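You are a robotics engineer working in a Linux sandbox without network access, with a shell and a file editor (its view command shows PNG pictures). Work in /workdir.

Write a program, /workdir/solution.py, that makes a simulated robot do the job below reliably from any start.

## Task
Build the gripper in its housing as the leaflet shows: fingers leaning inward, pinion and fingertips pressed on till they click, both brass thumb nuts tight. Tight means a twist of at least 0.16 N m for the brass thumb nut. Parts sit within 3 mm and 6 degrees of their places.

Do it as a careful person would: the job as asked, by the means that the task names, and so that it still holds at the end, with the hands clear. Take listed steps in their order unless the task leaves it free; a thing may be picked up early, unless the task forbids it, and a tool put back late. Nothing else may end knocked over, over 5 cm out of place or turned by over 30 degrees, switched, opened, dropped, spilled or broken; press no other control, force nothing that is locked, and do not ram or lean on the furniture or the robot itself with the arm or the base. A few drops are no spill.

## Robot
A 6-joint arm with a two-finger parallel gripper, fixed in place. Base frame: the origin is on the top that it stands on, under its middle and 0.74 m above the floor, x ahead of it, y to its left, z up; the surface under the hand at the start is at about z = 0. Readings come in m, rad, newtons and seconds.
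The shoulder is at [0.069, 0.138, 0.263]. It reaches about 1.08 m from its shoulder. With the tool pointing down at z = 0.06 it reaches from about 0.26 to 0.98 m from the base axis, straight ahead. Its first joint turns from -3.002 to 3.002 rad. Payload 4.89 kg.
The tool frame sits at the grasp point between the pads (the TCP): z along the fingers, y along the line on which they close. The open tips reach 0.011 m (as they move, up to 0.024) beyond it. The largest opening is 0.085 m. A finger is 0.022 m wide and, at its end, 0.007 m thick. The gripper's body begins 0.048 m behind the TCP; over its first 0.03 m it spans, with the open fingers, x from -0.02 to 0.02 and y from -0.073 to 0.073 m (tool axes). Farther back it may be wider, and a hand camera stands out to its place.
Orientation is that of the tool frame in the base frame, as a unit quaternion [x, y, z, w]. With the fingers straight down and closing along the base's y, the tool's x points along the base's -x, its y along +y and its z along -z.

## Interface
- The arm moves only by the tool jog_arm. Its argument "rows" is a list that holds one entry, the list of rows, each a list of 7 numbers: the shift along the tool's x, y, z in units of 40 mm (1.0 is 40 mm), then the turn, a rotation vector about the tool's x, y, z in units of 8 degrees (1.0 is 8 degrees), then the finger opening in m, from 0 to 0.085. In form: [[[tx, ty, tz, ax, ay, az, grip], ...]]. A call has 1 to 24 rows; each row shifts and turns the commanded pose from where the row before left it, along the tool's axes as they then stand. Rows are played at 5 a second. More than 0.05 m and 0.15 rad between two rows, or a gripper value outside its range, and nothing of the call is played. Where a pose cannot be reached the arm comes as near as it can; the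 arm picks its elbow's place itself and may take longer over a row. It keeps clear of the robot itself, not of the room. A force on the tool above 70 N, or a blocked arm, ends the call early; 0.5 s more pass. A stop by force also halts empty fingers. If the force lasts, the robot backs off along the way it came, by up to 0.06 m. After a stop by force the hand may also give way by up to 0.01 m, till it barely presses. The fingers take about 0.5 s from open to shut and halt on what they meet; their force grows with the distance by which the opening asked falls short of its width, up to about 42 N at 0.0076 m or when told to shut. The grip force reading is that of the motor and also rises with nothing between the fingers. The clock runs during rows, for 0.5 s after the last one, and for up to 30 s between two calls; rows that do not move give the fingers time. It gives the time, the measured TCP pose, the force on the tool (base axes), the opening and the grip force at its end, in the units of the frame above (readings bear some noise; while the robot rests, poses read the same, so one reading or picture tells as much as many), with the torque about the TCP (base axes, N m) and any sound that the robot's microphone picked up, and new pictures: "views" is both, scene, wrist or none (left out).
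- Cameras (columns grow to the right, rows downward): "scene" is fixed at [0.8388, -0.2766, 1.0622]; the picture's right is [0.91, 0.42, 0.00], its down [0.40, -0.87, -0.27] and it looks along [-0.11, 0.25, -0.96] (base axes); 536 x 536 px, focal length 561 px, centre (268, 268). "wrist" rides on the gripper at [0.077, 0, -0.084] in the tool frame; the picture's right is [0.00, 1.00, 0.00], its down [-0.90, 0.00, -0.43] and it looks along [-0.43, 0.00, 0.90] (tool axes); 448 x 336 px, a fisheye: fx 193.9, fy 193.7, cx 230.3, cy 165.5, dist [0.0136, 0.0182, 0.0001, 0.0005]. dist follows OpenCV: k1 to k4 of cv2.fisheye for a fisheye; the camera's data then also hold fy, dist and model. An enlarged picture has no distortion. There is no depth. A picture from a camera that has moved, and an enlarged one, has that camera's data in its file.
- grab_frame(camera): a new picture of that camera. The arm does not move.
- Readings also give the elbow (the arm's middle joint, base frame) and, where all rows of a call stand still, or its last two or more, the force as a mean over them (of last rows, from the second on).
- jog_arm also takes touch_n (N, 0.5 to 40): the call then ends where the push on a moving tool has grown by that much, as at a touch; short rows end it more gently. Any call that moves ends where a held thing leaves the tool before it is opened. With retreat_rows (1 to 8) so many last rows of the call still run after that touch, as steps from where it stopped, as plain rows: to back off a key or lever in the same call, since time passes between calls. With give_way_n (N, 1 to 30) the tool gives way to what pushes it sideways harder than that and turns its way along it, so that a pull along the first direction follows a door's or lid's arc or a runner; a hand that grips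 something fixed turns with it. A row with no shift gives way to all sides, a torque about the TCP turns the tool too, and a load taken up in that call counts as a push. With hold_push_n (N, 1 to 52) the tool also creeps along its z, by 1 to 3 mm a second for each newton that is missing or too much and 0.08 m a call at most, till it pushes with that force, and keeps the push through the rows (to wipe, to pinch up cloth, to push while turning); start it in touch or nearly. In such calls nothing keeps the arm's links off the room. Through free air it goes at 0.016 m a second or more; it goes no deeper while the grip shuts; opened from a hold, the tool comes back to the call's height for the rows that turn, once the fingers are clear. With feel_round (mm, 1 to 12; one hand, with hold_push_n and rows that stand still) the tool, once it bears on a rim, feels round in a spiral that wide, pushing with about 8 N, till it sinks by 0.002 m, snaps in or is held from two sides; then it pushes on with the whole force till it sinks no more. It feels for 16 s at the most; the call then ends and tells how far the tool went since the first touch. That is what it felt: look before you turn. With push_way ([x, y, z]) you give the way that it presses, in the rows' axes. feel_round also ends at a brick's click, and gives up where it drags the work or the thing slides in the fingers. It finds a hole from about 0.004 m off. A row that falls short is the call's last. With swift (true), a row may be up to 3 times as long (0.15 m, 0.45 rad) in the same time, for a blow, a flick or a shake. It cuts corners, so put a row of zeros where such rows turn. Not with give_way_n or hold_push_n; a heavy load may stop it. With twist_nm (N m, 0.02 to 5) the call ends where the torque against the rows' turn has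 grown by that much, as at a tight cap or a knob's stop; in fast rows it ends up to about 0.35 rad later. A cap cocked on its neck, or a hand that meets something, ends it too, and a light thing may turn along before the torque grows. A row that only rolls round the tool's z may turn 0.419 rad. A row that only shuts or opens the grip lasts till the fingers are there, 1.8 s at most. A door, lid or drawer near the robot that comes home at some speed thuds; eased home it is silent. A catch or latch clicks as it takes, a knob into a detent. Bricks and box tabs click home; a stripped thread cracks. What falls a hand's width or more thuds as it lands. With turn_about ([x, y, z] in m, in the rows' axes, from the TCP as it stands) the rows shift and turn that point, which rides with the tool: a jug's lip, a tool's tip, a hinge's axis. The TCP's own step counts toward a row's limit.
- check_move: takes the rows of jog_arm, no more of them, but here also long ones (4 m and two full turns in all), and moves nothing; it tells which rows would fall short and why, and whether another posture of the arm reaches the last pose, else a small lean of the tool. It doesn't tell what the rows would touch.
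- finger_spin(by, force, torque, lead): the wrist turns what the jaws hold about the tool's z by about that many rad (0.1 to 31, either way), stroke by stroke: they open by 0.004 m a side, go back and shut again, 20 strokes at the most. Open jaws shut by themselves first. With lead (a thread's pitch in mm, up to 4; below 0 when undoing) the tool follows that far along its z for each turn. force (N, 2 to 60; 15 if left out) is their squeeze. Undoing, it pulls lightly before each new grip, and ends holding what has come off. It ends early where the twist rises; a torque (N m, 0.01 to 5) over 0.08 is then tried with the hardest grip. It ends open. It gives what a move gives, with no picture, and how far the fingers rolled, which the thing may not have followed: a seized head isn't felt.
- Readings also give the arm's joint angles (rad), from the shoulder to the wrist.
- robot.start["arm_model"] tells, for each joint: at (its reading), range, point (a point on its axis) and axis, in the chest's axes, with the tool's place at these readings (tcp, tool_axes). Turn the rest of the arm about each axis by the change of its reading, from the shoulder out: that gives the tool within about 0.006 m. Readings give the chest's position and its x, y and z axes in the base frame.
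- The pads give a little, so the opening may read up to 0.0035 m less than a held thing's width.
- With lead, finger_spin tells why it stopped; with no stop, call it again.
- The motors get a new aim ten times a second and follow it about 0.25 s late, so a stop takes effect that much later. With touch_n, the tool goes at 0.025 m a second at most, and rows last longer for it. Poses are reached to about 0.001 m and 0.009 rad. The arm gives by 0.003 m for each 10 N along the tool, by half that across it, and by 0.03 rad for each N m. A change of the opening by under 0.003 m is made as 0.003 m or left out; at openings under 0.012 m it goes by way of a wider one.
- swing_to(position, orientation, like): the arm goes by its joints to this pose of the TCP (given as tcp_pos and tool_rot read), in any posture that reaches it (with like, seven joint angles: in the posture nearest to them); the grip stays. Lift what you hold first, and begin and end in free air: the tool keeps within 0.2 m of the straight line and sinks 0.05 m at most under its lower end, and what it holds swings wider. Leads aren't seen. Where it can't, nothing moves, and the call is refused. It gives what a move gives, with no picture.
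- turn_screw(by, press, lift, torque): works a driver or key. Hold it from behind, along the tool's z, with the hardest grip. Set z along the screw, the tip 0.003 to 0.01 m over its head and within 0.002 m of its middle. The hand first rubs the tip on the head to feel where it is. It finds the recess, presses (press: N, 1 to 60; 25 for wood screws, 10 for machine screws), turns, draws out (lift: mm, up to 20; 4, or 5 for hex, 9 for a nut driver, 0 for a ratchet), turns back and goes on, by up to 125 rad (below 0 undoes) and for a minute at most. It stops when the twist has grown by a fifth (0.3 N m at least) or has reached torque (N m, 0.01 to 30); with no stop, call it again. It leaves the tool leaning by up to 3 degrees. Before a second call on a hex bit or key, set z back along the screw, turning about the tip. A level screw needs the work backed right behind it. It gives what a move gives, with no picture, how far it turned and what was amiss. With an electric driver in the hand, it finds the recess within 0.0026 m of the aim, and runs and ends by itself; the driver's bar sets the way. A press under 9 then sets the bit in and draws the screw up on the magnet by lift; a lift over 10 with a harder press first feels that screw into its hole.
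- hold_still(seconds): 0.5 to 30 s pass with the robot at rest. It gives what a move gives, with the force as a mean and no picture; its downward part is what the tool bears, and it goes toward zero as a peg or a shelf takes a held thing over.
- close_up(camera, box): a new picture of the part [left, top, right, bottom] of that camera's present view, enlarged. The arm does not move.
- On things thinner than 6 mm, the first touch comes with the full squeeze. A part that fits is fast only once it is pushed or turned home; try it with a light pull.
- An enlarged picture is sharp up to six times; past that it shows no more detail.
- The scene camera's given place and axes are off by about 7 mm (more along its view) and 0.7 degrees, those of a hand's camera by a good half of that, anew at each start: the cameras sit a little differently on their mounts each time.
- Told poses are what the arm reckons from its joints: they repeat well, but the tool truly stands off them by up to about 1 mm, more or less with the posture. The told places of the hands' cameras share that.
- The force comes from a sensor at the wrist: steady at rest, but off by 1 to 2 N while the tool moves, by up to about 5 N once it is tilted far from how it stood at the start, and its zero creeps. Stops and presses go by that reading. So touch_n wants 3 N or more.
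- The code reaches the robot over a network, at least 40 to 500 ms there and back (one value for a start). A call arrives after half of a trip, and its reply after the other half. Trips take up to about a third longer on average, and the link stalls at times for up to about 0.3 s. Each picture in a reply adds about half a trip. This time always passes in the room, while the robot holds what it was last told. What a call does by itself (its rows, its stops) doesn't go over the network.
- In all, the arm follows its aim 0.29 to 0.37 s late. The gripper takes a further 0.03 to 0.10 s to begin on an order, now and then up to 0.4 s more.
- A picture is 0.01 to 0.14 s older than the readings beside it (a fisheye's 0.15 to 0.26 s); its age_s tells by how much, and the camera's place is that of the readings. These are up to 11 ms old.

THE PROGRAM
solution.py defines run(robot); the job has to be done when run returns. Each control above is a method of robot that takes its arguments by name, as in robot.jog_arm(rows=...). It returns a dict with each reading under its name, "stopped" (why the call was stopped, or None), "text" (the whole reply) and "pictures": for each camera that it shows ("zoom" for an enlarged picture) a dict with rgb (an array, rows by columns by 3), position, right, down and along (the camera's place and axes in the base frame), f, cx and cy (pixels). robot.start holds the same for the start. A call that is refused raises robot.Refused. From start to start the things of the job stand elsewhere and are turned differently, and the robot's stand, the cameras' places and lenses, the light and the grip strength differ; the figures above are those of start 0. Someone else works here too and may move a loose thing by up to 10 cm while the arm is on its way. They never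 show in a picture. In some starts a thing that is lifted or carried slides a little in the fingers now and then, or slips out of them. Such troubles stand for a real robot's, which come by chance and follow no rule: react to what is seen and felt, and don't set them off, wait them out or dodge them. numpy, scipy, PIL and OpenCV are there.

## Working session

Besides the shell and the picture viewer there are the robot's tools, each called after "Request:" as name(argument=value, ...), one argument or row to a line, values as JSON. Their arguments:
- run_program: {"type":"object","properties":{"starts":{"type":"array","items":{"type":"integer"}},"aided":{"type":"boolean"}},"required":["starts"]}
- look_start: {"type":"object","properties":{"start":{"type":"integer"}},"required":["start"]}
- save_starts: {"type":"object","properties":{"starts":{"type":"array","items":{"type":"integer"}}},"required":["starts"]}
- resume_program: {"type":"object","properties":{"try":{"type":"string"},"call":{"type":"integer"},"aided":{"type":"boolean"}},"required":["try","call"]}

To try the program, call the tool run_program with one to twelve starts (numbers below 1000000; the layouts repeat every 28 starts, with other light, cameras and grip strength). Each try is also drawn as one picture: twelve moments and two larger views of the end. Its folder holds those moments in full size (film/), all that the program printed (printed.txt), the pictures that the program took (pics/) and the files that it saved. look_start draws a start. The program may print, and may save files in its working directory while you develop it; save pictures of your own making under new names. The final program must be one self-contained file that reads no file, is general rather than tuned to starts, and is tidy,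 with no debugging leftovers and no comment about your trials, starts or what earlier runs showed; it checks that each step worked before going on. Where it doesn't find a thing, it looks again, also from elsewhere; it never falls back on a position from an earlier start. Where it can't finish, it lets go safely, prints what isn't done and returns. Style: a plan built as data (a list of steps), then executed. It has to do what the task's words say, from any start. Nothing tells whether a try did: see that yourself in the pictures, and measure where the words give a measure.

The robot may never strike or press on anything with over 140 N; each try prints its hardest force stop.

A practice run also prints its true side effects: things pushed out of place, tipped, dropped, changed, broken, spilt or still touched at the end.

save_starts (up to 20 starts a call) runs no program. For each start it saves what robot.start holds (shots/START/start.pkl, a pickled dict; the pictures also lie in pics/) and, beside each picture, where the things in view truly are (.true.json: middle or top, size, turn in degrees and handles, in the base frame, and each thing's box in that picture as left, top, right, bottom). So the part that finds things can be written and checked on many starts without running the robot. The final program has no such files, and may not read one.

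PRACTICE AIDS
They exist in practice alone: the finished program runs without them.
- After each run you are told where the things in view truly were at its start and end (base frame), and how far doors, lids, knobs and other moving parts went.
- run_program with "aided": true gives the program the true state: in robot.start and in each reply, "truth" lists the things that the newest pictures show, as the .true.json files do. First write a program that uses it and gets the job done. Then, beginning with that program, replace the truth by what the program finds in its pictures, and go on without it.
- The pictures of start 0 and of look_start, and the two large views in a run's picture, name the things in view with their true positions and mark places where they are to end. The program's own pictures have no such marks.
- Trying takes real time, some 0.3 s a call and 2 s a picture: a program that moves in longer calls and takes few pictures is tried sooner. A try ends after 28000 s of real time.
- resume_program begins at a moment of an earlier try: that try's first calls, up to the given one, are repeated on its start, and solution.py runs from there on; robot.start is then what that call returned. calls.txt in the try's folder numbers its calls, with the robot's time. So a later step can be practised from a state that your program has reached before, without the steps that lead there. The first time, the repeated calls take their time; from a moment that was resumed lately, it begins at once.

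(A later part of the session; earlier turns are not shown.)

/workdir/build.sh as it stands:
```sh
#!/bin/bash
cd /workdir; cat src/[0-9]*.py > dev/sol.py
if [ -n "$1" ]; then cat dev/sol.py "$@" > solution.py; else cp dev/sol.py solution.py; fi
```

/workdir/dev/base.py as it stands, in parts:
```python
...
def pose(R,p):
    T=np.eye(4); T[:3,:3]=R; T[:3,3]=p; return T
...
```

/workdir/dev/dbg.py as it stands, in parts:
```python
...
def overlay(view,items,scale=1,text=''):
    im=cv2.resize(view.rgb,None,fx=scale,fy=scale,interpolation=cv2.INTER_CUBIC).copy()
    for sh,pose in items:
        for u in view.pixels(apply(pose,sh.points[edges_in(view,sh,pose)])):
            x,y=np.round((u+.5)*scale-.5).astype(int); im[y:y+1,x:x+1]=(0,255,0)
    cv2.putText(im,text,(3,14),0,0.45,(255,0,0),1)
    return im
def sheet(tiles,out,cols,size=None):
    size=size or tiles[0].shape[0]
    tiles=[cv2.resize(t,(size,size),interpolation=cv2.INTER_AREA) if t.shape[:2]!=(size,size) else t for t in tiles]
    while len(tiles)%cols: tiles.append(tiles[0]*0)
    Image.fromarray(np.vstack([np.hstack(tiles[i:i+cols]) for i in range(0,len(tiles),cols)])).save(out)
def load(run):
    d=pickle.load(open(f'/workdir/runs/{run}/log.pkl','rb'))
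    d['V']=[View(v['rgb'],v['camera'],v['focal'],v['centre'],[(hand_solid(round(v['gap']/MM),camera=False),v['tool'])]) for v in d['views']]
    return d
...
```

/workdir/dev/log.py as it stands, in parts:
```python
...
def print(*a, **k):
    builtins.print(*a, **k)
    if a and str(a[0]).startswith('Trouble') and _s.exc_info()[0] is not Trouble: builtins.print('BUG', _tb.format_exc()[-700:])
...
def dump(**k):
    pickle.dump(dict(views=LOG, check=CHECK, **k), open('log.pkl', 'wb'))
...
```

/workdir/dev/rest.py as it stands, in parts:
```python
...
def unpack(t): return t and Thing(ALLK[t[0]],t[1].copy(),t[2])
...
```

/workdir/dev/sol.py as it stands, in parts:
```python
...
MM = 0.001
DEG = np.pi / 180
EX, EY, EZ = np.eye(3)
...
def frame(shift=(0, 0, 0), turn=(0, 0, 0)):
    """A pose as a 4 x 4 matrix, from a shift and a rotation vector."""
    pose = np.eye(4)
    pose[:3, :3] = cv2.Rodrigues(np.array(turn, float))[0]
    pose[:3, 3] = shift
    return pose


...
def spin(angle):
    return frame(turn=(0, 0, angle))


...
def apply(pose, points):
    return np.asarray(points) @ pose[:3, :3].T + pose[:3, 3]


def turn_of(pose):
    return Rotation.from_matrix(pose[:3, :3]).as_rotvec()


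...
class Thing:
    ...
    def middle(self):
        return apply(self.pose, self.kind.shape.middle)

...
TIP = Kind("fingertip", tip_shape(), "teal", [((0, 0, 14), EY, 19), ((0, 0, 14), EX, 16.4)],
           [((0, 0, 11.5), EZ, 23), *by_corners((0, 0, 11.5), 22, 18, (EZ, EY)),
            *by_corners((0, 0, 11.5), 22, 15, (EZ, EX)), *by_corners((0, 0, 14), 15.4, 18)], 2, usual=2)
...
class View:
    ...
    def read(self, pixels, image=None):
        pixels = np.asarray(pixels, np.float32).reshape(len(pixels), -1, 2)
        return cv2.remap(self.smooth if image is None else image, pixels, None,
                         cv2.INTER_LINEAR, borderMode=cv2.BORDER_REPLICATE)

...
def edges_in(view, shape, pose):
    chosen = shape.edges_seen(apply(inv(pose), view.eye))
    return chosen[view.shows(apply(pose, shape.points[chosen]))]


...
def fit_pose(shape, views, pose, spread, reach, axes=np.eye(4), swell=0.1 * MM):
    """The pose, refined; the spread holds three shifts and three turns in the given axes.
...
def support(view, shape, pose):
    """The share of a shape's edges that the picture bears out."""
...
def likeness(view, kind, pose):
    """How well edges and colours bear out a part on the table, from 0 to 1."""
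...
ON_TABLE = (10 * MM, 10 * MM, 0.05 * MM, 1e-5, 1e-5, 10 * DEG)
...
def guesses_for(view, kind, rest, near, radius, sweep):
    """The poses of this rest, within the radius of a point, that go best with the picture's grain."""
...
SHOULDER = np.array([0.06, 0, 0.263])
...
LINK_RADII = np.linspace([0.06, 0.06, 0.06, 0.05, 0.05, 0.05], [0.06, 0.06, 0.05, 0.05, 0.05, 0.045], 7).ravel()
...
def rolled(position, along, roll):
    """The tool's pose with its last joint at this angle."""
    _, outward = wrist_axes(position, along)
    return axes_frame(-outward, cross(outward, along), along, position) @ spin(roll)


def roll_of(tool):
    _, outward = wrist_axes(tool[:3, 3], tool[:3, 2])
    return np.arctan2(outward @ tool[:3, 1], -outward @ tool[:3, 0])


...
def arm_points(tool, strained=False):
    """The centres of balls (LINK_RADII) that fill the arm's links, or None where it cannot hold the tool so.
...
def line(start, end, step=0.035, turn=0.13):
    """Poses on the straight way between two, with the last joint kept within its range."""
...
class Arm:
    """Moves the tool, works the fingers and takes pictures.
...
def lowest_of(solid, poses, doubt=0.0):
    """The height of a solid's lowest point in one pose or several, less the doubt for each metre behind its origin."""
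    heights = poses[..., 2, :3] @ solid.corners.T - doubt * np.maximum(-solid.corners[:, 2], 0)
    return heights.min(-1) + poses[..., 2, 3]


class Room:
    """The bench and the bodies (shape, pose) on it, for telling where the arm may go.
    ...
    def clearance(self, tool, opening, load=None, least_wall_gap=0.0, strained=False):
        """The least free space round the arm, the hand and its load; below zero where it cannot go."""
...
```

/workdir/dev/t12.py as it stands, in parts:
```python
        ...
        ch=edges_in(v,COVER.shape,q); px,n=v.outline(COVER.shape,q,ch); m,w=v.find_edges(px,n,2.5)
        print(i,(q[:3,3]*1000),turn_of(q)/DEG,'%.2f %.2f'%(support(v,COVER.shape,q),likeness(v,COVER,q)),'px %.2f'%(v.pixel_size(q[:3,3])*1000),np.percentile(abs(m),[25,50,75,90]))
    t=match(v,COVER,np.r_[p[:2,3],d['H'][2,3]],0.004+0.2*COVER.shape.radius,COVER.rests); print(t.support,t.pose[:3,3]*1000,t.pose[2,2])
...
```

View /tmp/m65.png

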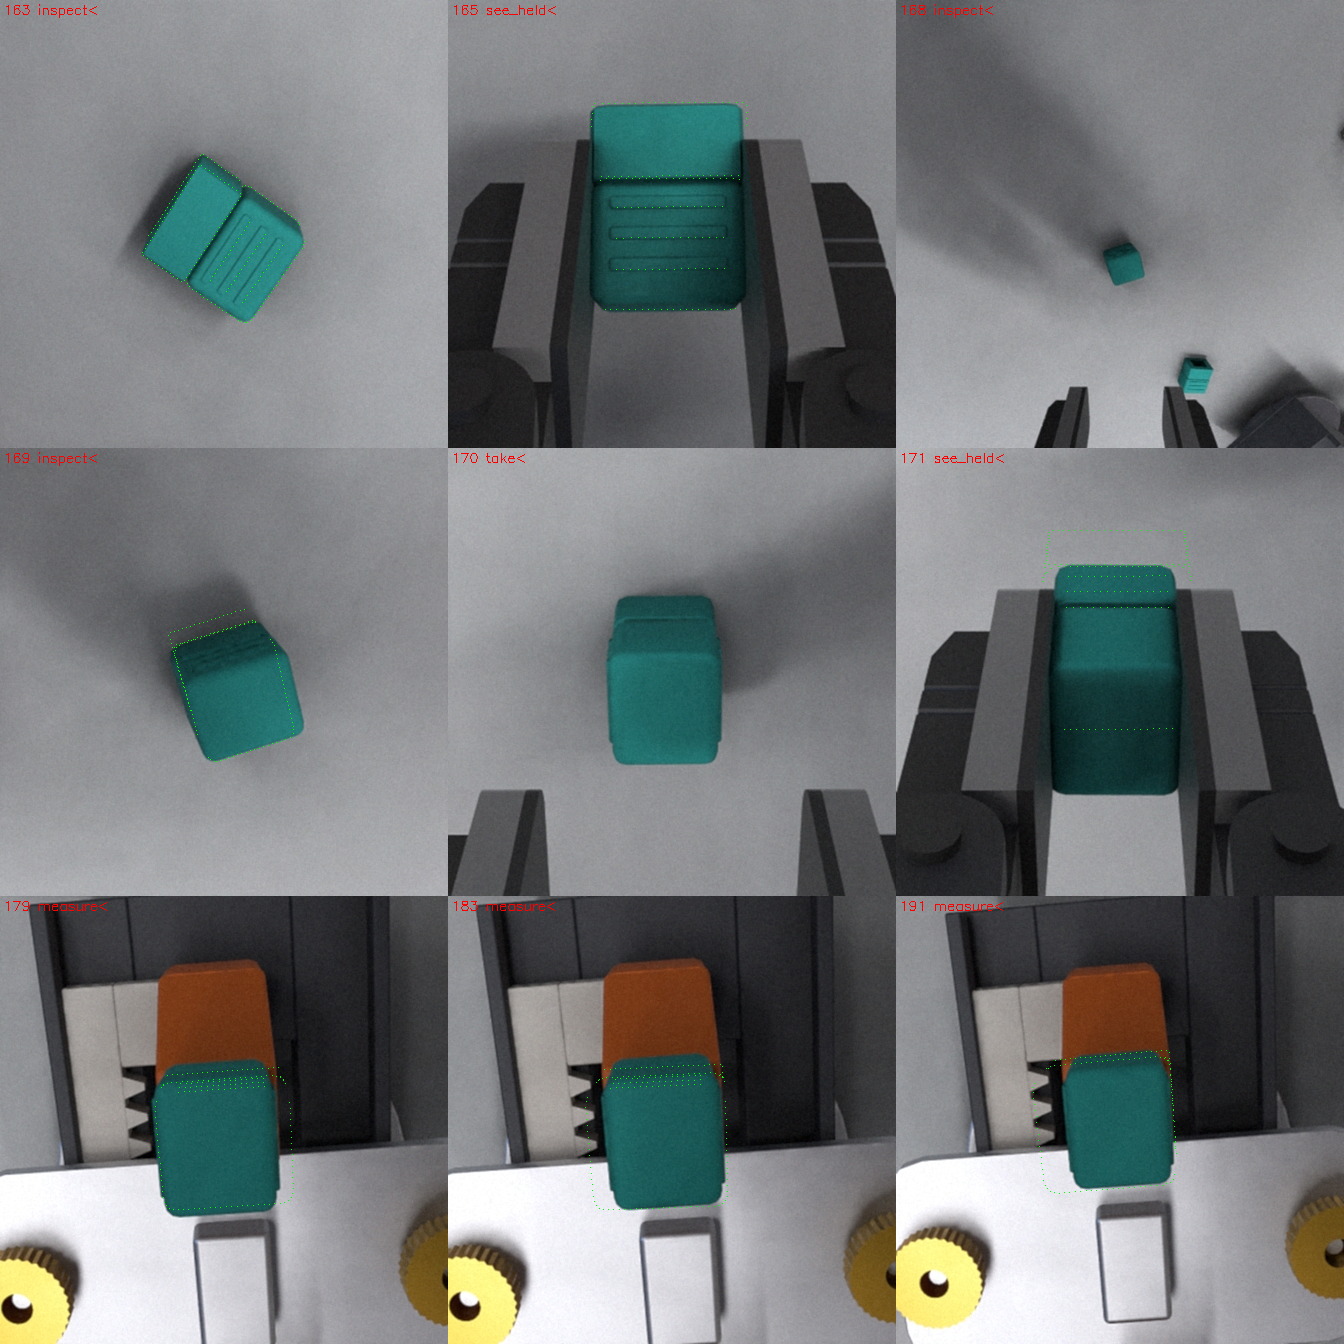

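View /tmp/m.png

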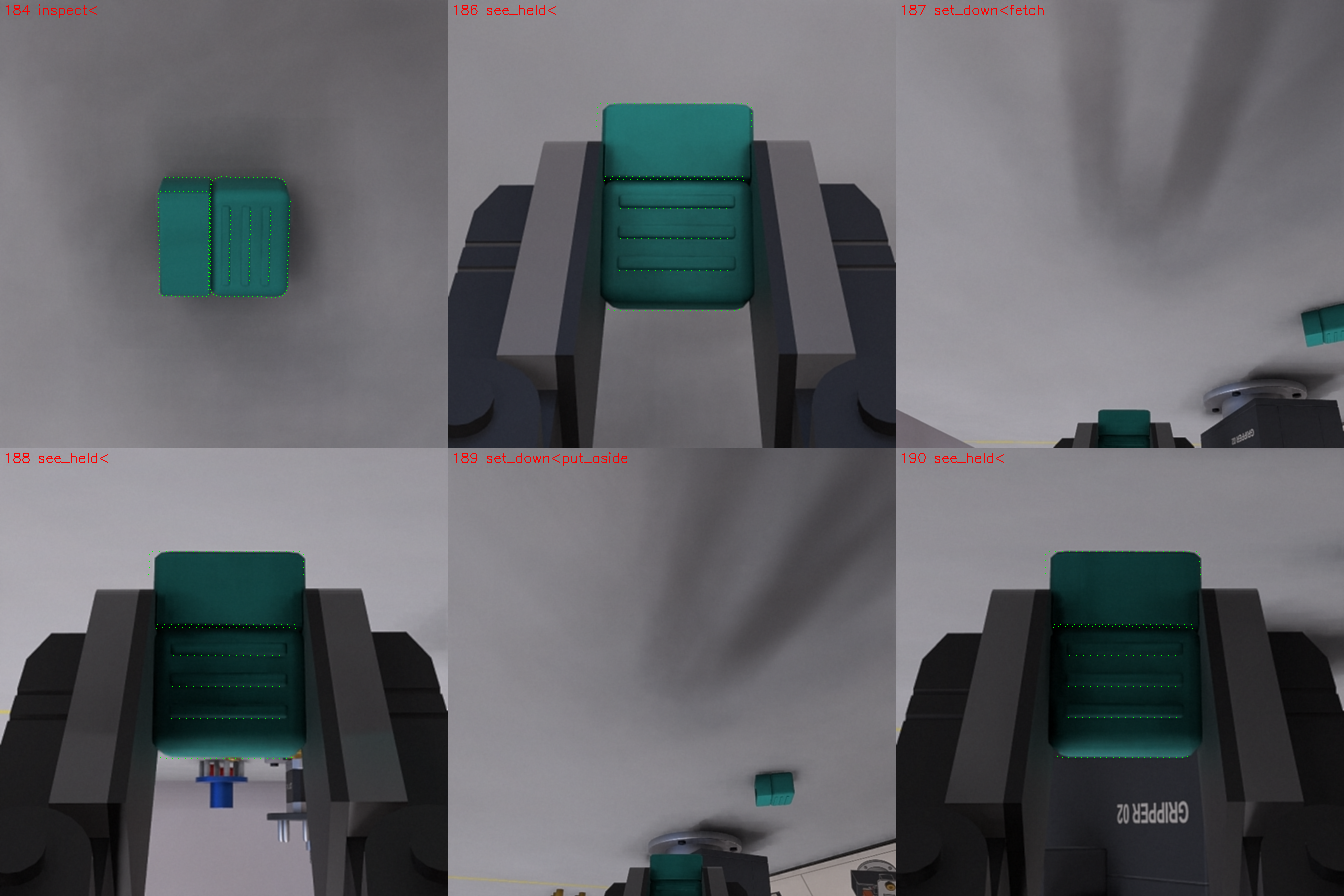

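```bash
cd /workdir && tail -45 runs/038_start63/calls.txt | cut -c1-260; cd dev; cat dbg.py | head -40; cat rest.py
```

```text
425 1221.8 s jog_arm
426 1222.1 s close_up
427 1222.8 s close_up
428 1227.9 s jog_arm
429 1228.2 s close_up
430 1229.4 s close_up
431 1237.6 s jog_arm
432 1238.0 s close_up
433 1241.6 s jog_arm
434 1244.0 s jog_arm
435 1245.6 s jog_arm
436 1246.0 s close_up
437 1252.3 s jog_arm
438 1252.6 s close_up
439 1254.9 s jog_arm
440 1255.3 s close_up
441 1257.3 s jog_arm
442 1262.5 s jog_arm
443 1264.0 s jog_arm
444 1267.0 s jog_arm
445 1269.6 s jog_arm
446 1269.9 s close_up
447 1273.0 s jog_arm
448 1273.3 s close_up
449 1275.4 s jog_arm
450 1279.0 s jog_arm
451 1280.4 s jog_arm
452 1283.4 s jog_arm
453 1286.7 s jog_arm
454 1287.0 s close_up
455 1288.8 s jog_arm
456 1289.1 s close_up
457 1291.1 s jog_arm
458 1296.8 s jog_arm
459 1298.2 s jog_arm
460 1301.1 s jog_arm
461 1304.4 s jog_arm
462 1304.8 s close_up
463 1308.2 s jog_arm
464 1308.6 s close_up
465 1310.7 s jog_arm
466 1314.3 s jog_arm
467 1315.5 s jog_arm
468 1317.3 s jog_arm
469 1319.9 s jog_arm
import pickle, numpy as np, cv2, json, time, sys
from PIL import Image
from sol import *
np.set_printoptions(precision=2,suppress=True,linewidth=170)
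def overlay(view,items,scale=1,text=''):
    im=cv2.resize(view.rgb,None,fx=scale,fy=scale,interpolation=cv2.INTER_CUBIC).copy()
    for sh,pose in items:
        for u in view.pixels(apply(pose,sh.points[edges_in(view,sh,pose)])):
            x,y=np.round((u+.5)*scale-.5).astype(int); im[y:y+1,x:x+1]=(0,255,0)
    cv2.putText(im,text,(3,14),0,0.45,(255,0,0),1)
    return im
def sheet(tiles,out,cols,size=None):
    size=size or tiles[0].shape[0]
    tiles=[cv2.resize(t,(size,size),interpolation=cv2.INTER_AREA) if t.shape[:2]!=(size,size) else t for t in tiles]
    while len(tiles)%cols: tiles.append(tiles[0]*0)
    Image.fromarray(np.vstack([np.hstack(tiles[i:i+cols]) for i in range(0,len(tiles),cols)])).save(out)
def load(run):
    d=pickle.load(open(f'/workdir/runs/{run}/log.pkl','rb'))
    d['V']=[View(v['rgb'],v['camera'],v['focal'],v['centre'],[(hand_solid(round(v['gap']/MM),camera=False),v['tool'])]) for v in d['views']]
    return d
def resid(view,shape,pose):
    ch=edges_in(view,shape,pose); px,n=view.outline(shape,pose,ch); m,w=view.find_edges(px,n,2.5); return np.median(abs(m[w>0.3]))*view.pixel_size(apply(pose,shape.middle))*1000
KINDS=(SERVO,PINION,RACK,COVER,NUT,FINGER,TIP)
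def truth(layout):
    tr={}
    for c in('scene','wrist'):
        for x in json.load(open(f'/workdir/shots/{layout%28}/pics/000_{c}.true.json'))['things']: tr[x['name'],tuple(x['centre'])]=x
    return list(tr.values())
NAME={'servo':SERVO,'toothed rack':RACK,'gripper finger':FINGER,'cover plate':COVER,'pinion':PINION,'fingertip':TIP,'brass thumb nut':NUT,'roller':ROLLER}
def true_thing(x,off=0):
    k=NAME[x['name']]; rest=k.rests[1 if x['tilt']>45 else 0]
    p=spin((x['yaw']+off)*DEG)@rest; m=apply(p,k.shape.middle)
    return Thing(k,frame((x['centre'][0]-m[0],x['centre'][1]-m[1],x['foot_top_z'][0]))@p)
from dbg import *
ALLK={k.name:k for k in (*SOUGHT,HOUSING,LEAFLET)}
def unpack(t): return t and Thing(ALLK[t[0]],t[1].copy(),t[2])
def bench_at(d,name):
    c=pickle.loads(d['check'][name]); b=Bench(None)
    b.housing,b.leaflet,b.loose=unpack(c['housing']),unpack(c['leaflet']),[unpack(t) for t in c['loose']]
    b.fitted=[unpack(t) for s,t in c['seats'].values()]
    st=[s for s in PLAN if s.name==name][0]
    return b,b.housing.pose@frame(np.array(st.at)*MM,st.yaw*DEG*EZ)
def desc(th,g,p): return ' [w%d %d/%d tip%d ->r%d]'%(g.width*1000,round(tilt_of(g.tool_for(th.pose))/DEG),round(tilt_of(g.tool_for(p.pose))/DEG),round(norm(p.tipping)/DEG),p.rest)
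```

```bash
cd /workdir/dev && cat > /tmp/a.py <<'EOF'
from rest import *
d=load('038_start63')
print(d['H'][:3,3], len(d['views']))
for i in range(185,len(d['views'])):
    m=d['views'][i]; T=m['tool']
    s=''
    if 'after' in m:
        p=T@m['after']; s='part low %.1f up %s'%(lowest_of(TIP.shape,p)*1000,p[2,:3])
    print(i,m['n'],m['tag'],T[:3,3]*1000,'z',T[:3,2],'x',T[:3,0],'roll %.2f'%roll_of(T),s)
    L=arm_points(T,True); 
    if L is not None: print('     elbow',L[-6+1]*1000,'wrist',L[-1-0]*1000, 'span', norm(L[-6+3]-SHOULDER))
EOF
timeout 100 python -c "exec(open('/tmp/a.py').read())"; ls ../runs/038_start63 ../runs/038_start63/film
```

```text
[ 0.66 -0.41 -0.  ] 195
185 432 take< [ 426.46 -330.95   76.5 ] z [-0.62 -0.34 -0.7 ] x [-0.61 -0.35  0.71] roll -1.06 
     elbow [ 251.5  -155.98  608.87] wrist [ 539.56 -268.68  204.78] span 0.4832405755578756
186 436 see_held< [ 426.11 -331.86   75.96] z [-0.61 -0.35 -0.71] x [-0.62 -0.35  0.71] roll -1.07 part low 50.6 up [1. 0. 0.]
     elbow [ 250.69 -155.82  609.38] wrist [ 537.59 -268.23  204.98] span 0.47999441933339687
187 438 set_down<fetch [ 398.01 -356.84  103.42] z [ 0.54 -0.46 -0.71] x [-0.54  0.46 -0.7 ] roll -0.45 
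     elbow [ 129.14 -247.17  601.75] wrist [ 300.33 -273.93  232.68] span 0.25951717974993216
188 440 see_held< [ 398.17 -357.38   64.09] z [ 0.54 -0.46 -0.71] x [-0.54  0.46 -0.7 ] roll -0.45 part low 36.7 up [0. 0. 1.]
     elbow [ 143.75 -298.99  553.2 ] wrist [ 300.56 -274.45  193.38] span 0.27050581450342503
189 446 set_down<put_aside [ 415.3  -341.2   102.28] z [ 0.67 -0.24 -0.71] x [-0.66  0.24 -0.71] roll -0.86 
     elbow [ 105.92 -226.98  619.37] wrist [ 294.06 -297.87  230.91] span 0.26651297494848974
190 448 see_held< [ 415.   -341.     51.85] z [ 0.67 -0.24 -0.71] x [-0.66  0.24 -0.71] roll -0.86 part low 24.5 up [ 0. -0.  1.]
     elbow [ 119.73 -296.26  561.81] wrist [ 293.78 -297.66  180.51] span 0.2774506915123397
191 454 set_down<put_aside [ 402.87 -353.99  102.85] z [ 0.35 -0.61 -0.71] x [-0.35  0.61 -0.71] roll -0.03 
     elbow [ 183.83 -235.66  594.3 ] wrist [ 339.94 -242.09  231.85] span 0.2737903878196936
192 456 see_held< [ 402.78 -353.99   68.38] z [ 0.35 -0.62 -0.71] x [-0.35  0.61 -0.71] roll -0.03 part low 41.0 up [0. 0. 1.]
     elbow [ 204.36 -274.88  553.22] wrist [ 339.84 -242.05  197.35] span 0.28318039763982283
193 462 set_down<put_aside [ 415.47 -341.56  102.28] z [ 0.67 -0.24 -0.71] x [-0.66  0.24 -0.71] roll -0.86 
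     elbow [ 105.76 -226.71  619.55] wrist [ 294.11 -298.55  230.91] span 0.26702223405458475
194 464 see_held< [ 415.57 -341.47   52.1 ] z [ 0.67 -0.24 -0.71] x [-0.66  0.24 -0.71] roll -0.86 part low 24.8 up [-0. -0.  1.]
     elbow [ 119.75 -295.66  562.4 ] wrist [ 294.18 -298.47  180.71] span 0.2781569213439695
../runs/038_start63:
calls.txt
film
film.png
full.txt
log.pkl
pics
printed.txt
solution.py

../runs/038_start63/film:
00_0s.png
01_41s.png
02_77s.png
03_130s.png
04_186s.png
05_264s.png
06_342s.png
07_476s.png
08_765s.png
09_990s.png
10_1167s.png
11_1320s.png
```

View /workdir/runs/038_start63/film.png

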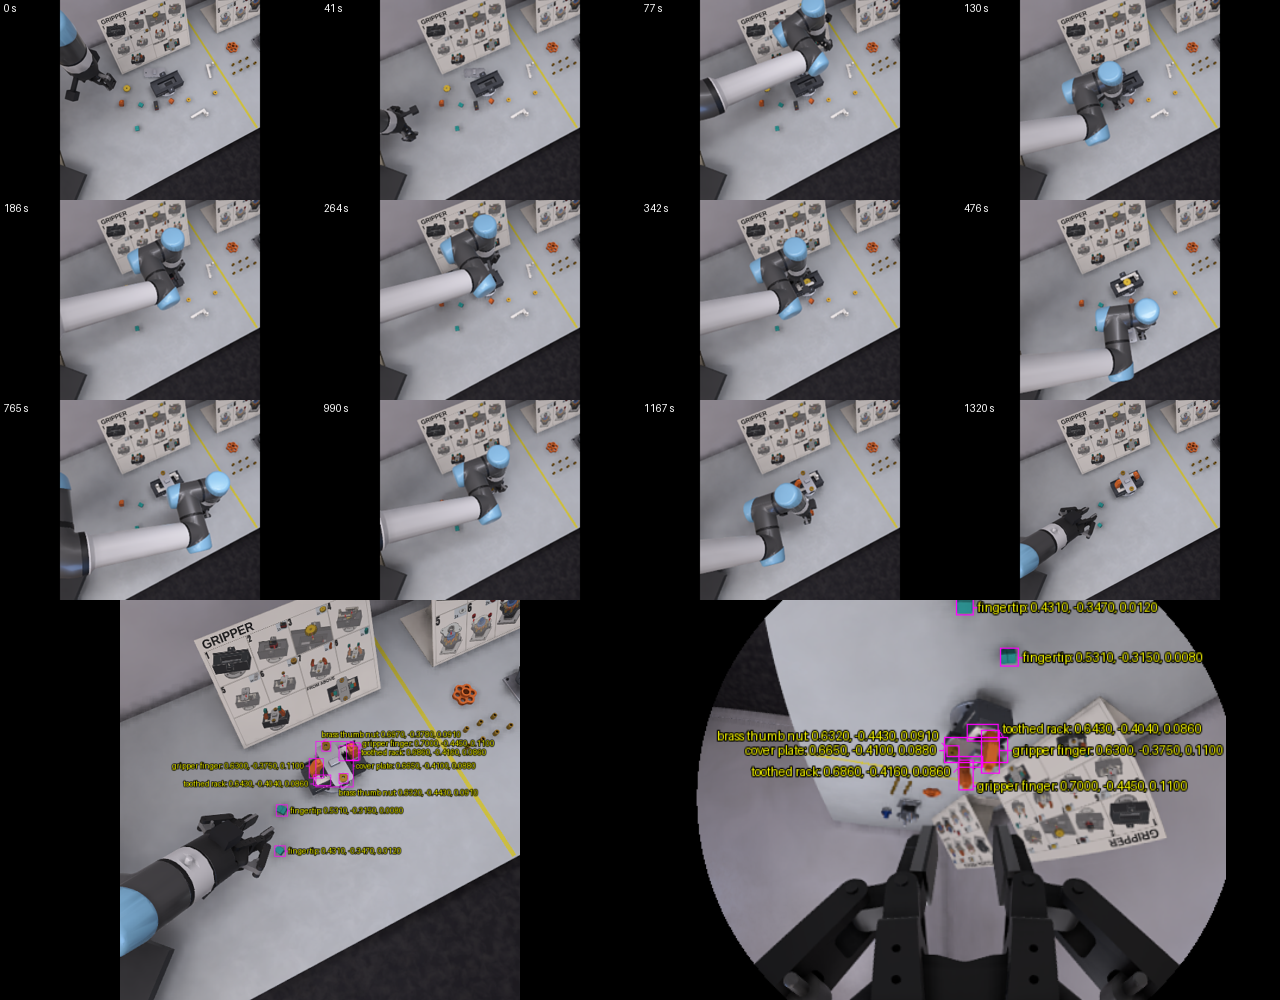

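```bash
cd /workdir && cat > dev/e20.py <<'EOF'

def run(robot):
    import pickle
    arm = Arm(robot); rng = np.random.default_rng(1); out = []
    room = Room(frame((3, 0, 0)), []); room.wall = 9
    n = 0
    while len(out) < 500:
        r, a = rng.uniform(0.3, 0.7), rng.uniform(-1.8, 0.6)
        tilt, az = rng.choice([0, 15, 25, 35, 45, 45, 55, 55, 65]) * DEG, rng.uniform(-np.pi, np.pi)
        p = np.array([0.06 + r * np.cos(a), r * np.sin(a), rng.choice([rng.uniform(0.02, 0.06), rng.uniform(0.02, 0.3)])])
        T = rolled(p, np.array([np.sin(tilt) * np.cos(az), np.sin(tilt) * np.sin(az), -np.cos(tilt)]), rng.uniform(-2.9, 2.9))
        if room.clearance(T, 0.03, strained=True) < 0: continue
        L = arm_points(T, True)
        near = (np.minimum(room.tree.query(L)[0], L[:, 2]) - LINK_RADII)[np.arange(42) % 6 >= 2].min()
        if near > 0.07 and rng.random() > 0.08: continue
        via = rolled(SHOULDER + apply(spin(a), (0.55, 0, 0.1)), -EZ, roll_of(T))
        mid = rolled(SHOULDER + apply(spin(a / 2), (0.55, 0, 0.1)), -EZ, roll_of(T) / 2)
        poses = [arm.tool, mid, via] + line(via, T, 0.06, 0.3)[::-2][::-1][-20:]
        rows = [np.r_[s[:3, 3] / 0.04, turn_of(s) / (8 * DEG), 0.03].tolist() for s in (inv(x) @ y for x, y in zip(poses, poses[1:]))]
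        try:
            rep = robot.check_move(rows=[rows]); txt = rep['text']
        except robot.Refused as e: txt = 'REFUSED ' + str(e)
        out.append((T, len(rows), txt))
        if len(out) < 4: print(txt)
    pickle.dump(out, open('cm.pkl', 'wb'))
EOF
./build.sh dev/e20.py; cd dev; cat > /tmp/a.py <<'EOF'
from rest import *
d=load('038_start65'); v=d['V'][169]; th=unpack(d['views'][169]['found'])
near=np.r_[th.middle[:2],d['H'][2,3]]
for r,rest in enumerate(TIP.rests):
    for p in guesses_for(v,TIP,rest,near,0.0116,np.pi):
        print(r,apply(p,TIP.shape.middle)*1000,np.degrees(np.arctan2(p[1,0],p[0,0])).round(),'%.2f %.2f'%(likeness(v,TIP,p),support(v,TIP.shape,p)),len(edges_in(v,TIP.shape,p)))
T=[]
for dx,dy in product((-2,0,2),repeat=2):
    p=fit_pose(TIP.shape,[v],frame((dx*MM,dy*MM,0))@th.pose@spin(np.pi/2),ON_TABLE,2*MM)
    print(apply(p,TIP.shape.middle)*1000,np.degrees(np.arctan2(p[1,0],p[0,0])).round(),'%.2f %.2f'%(likeness(v,TIP,p),support(v,TIP.shape,p)))
    T.append(overlay(v,[(TIP.shape,p)]))
sheet(T,'/tmp/m.png',3)
EOF
timeout 100 python -c "exec(open('/tmp/a.py').read())"; cd ..; grep -h took runs/0[23]*/full.txt | awk '{for(i=1;i<=NF;i++) if($i=="gap") print $2, $(i+1)}' | sort | uniq -c | awk '{a[$2]=a[$2]" "$3"x"$1} END{for(k in a) print k, a[k]}'
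```

```text
0 [ 445.34 -219.59   11.92] 10.0 0.61 0.61 150
0 [ 446.65 -224.67   11.92] -79.0 0.36 0.49 203
1 [ 446.06 -220.      8.67] 84.0 0.33 0.39 235
1 [ 448.29 -230.31    8.67] -162.0 0.18 0.25 207
1 [ 448.6  -221.61    8.67] 11.0 0.52 0.52 211
2 [ 446.93 -221.21    9.97] 107.0 0.23 0.23 129
2 [ 444.55 -219.34    9.97] 10.0 0.33 0.46 165
2 [ 446.13 -228.01    9.97] -170.0 0.22 0.36 142
2 [ 453.66 -220.96    9.97] -80.0 0.25 0.42 146
3 [ 445.13 -219.43   11.92] 100.0 0.34 0.34 272
3 [ 443.43 -218.73   11.92] -167.0 0.33 0.44 225
[ 443.42 -221.13   11.92] 100.0 0.41 0.46
[ 443.04 -218.71   11.92] 100.0 0.32 0.39
[ 444.1  -218.53   11.92] 100.0 0.37 0.39
[ 445.95 -220.69   11.92] 100.0 0.71 0.71
[ 445.96 -220.69   11.92] 100.0 0.71 0.71
[ 445.48 -218.29   11.92] 100.0 0.43 0.46
[ 445.95 -220.69   11.92] 100.0 0.71 0.71
[ 445.96 -220.69   11.92] 100.0 0.71 0.71
[ 445.48 -218.29   11.92] 100.0 0.43 0.45
w39  39.0x1 39.1x8 39.2x17 39.3x1 39.4x1
w10  10.0x2 10.1x3 9.9x1
w20  19.9x1 20.0x7 20.1x1 20.8x10 21.3x34
w12  11.8x2 11.9x9 12.0x16 12.1x8 12.2x10
w8  8.1x1
w40  39.9x4 40.0x20 40.1x3 40.2x1
w22  20.7x2 20.8x8 20.9x3 21.1x1 21.5x1 21.6x2 21.8x1 21.9x2 22.0x8 22.1x6 22.3x1 22.4x12
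w13  12.8x1
w23  22.0x2 22.3x1 22.4x1
w16  15.8x1 15.9x6 16.0x10 16.1x9
w28  28.4x1 28.9x1
w19  15.7x1 18.0x1 18.1x1 18.2x10 18.3x4 18.4x16 18.5x11 18.6x2 18.7x6 18.8x3 19.1x3 19.2x19 19.3x1 19.4x5
```

Request:
run_program(
  starts=[63],
)

```text
start 63: the program ran to its end; ended at 189 s after 500 calls; force stops 0; side effects: none; picture: runs/039_start63/film.png
truly, at the start (base frame, m): servo middle [0.549, -0.392, 0.022], turned 30.0 degrees; toothed rack middle [0.571, -0.615, 0.016], turned 139.0 degrees; gripper finger middle [0.594, -0.458, 0.032], turned 161.0 degrees; toothed rack middle [0.832, -0.61, 0.016], turned -152.0 degrees; gripper finger middle [0.504, -0.225, 0.032], turned -70.0 degrees; cover plate middle [0.726, -0.321, 0.009], turned -160.0 degrees; pinion middle [0.593, -0.214, 0.005], turned -159.0 degrees; fingertip middle [0.531, -0.315, 0.008], turned 80.0 degrees; fingertip middle [0.412, -0.339, 0.008], turned 29.0 degrees; brass thumb nut middle [0.633, -0.538, 0.007], turned -127.0 degrees; brass thumb nut middle [0.715, -0.658, 0.007], turned -118.0 degrees
truly, at the end (base frame, m): servo middle [0.549, -0.392, 0.022], turned 30.0 degrees; toothed rack middle [0.571, -0.615, 0.016], turned 139.0 degrees; gripper finger middle [0.594, -0.458, 0.032], turned 161.0 degrees; toothed rack middle [0.832, -0.61, 0.016], turned -152.0 degrees; gripper finger middle [0.504, -0.225, 0.032], turned -70.0 degrees; cover plate middle [0.726, -0.321, 0.009], turned -160.0 degrees; pinion middle [0.593, -0.214, 0.005], turned -159.0 degrees; fingertip middle [0.531, -0.315, 0.008], turned 80.0 degrees; fingertip middle [0.412, -0.339, 0.008], turned 29.0 degrees; brass thumb nut middle [0.633, -0.538, 0.007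], turned -127.0 degrees; brass thumb nut middle [0.715, -0.658, 0.007], turned -118.0 degrees
every row is in reach
every row is in reach
every row is in reach
```

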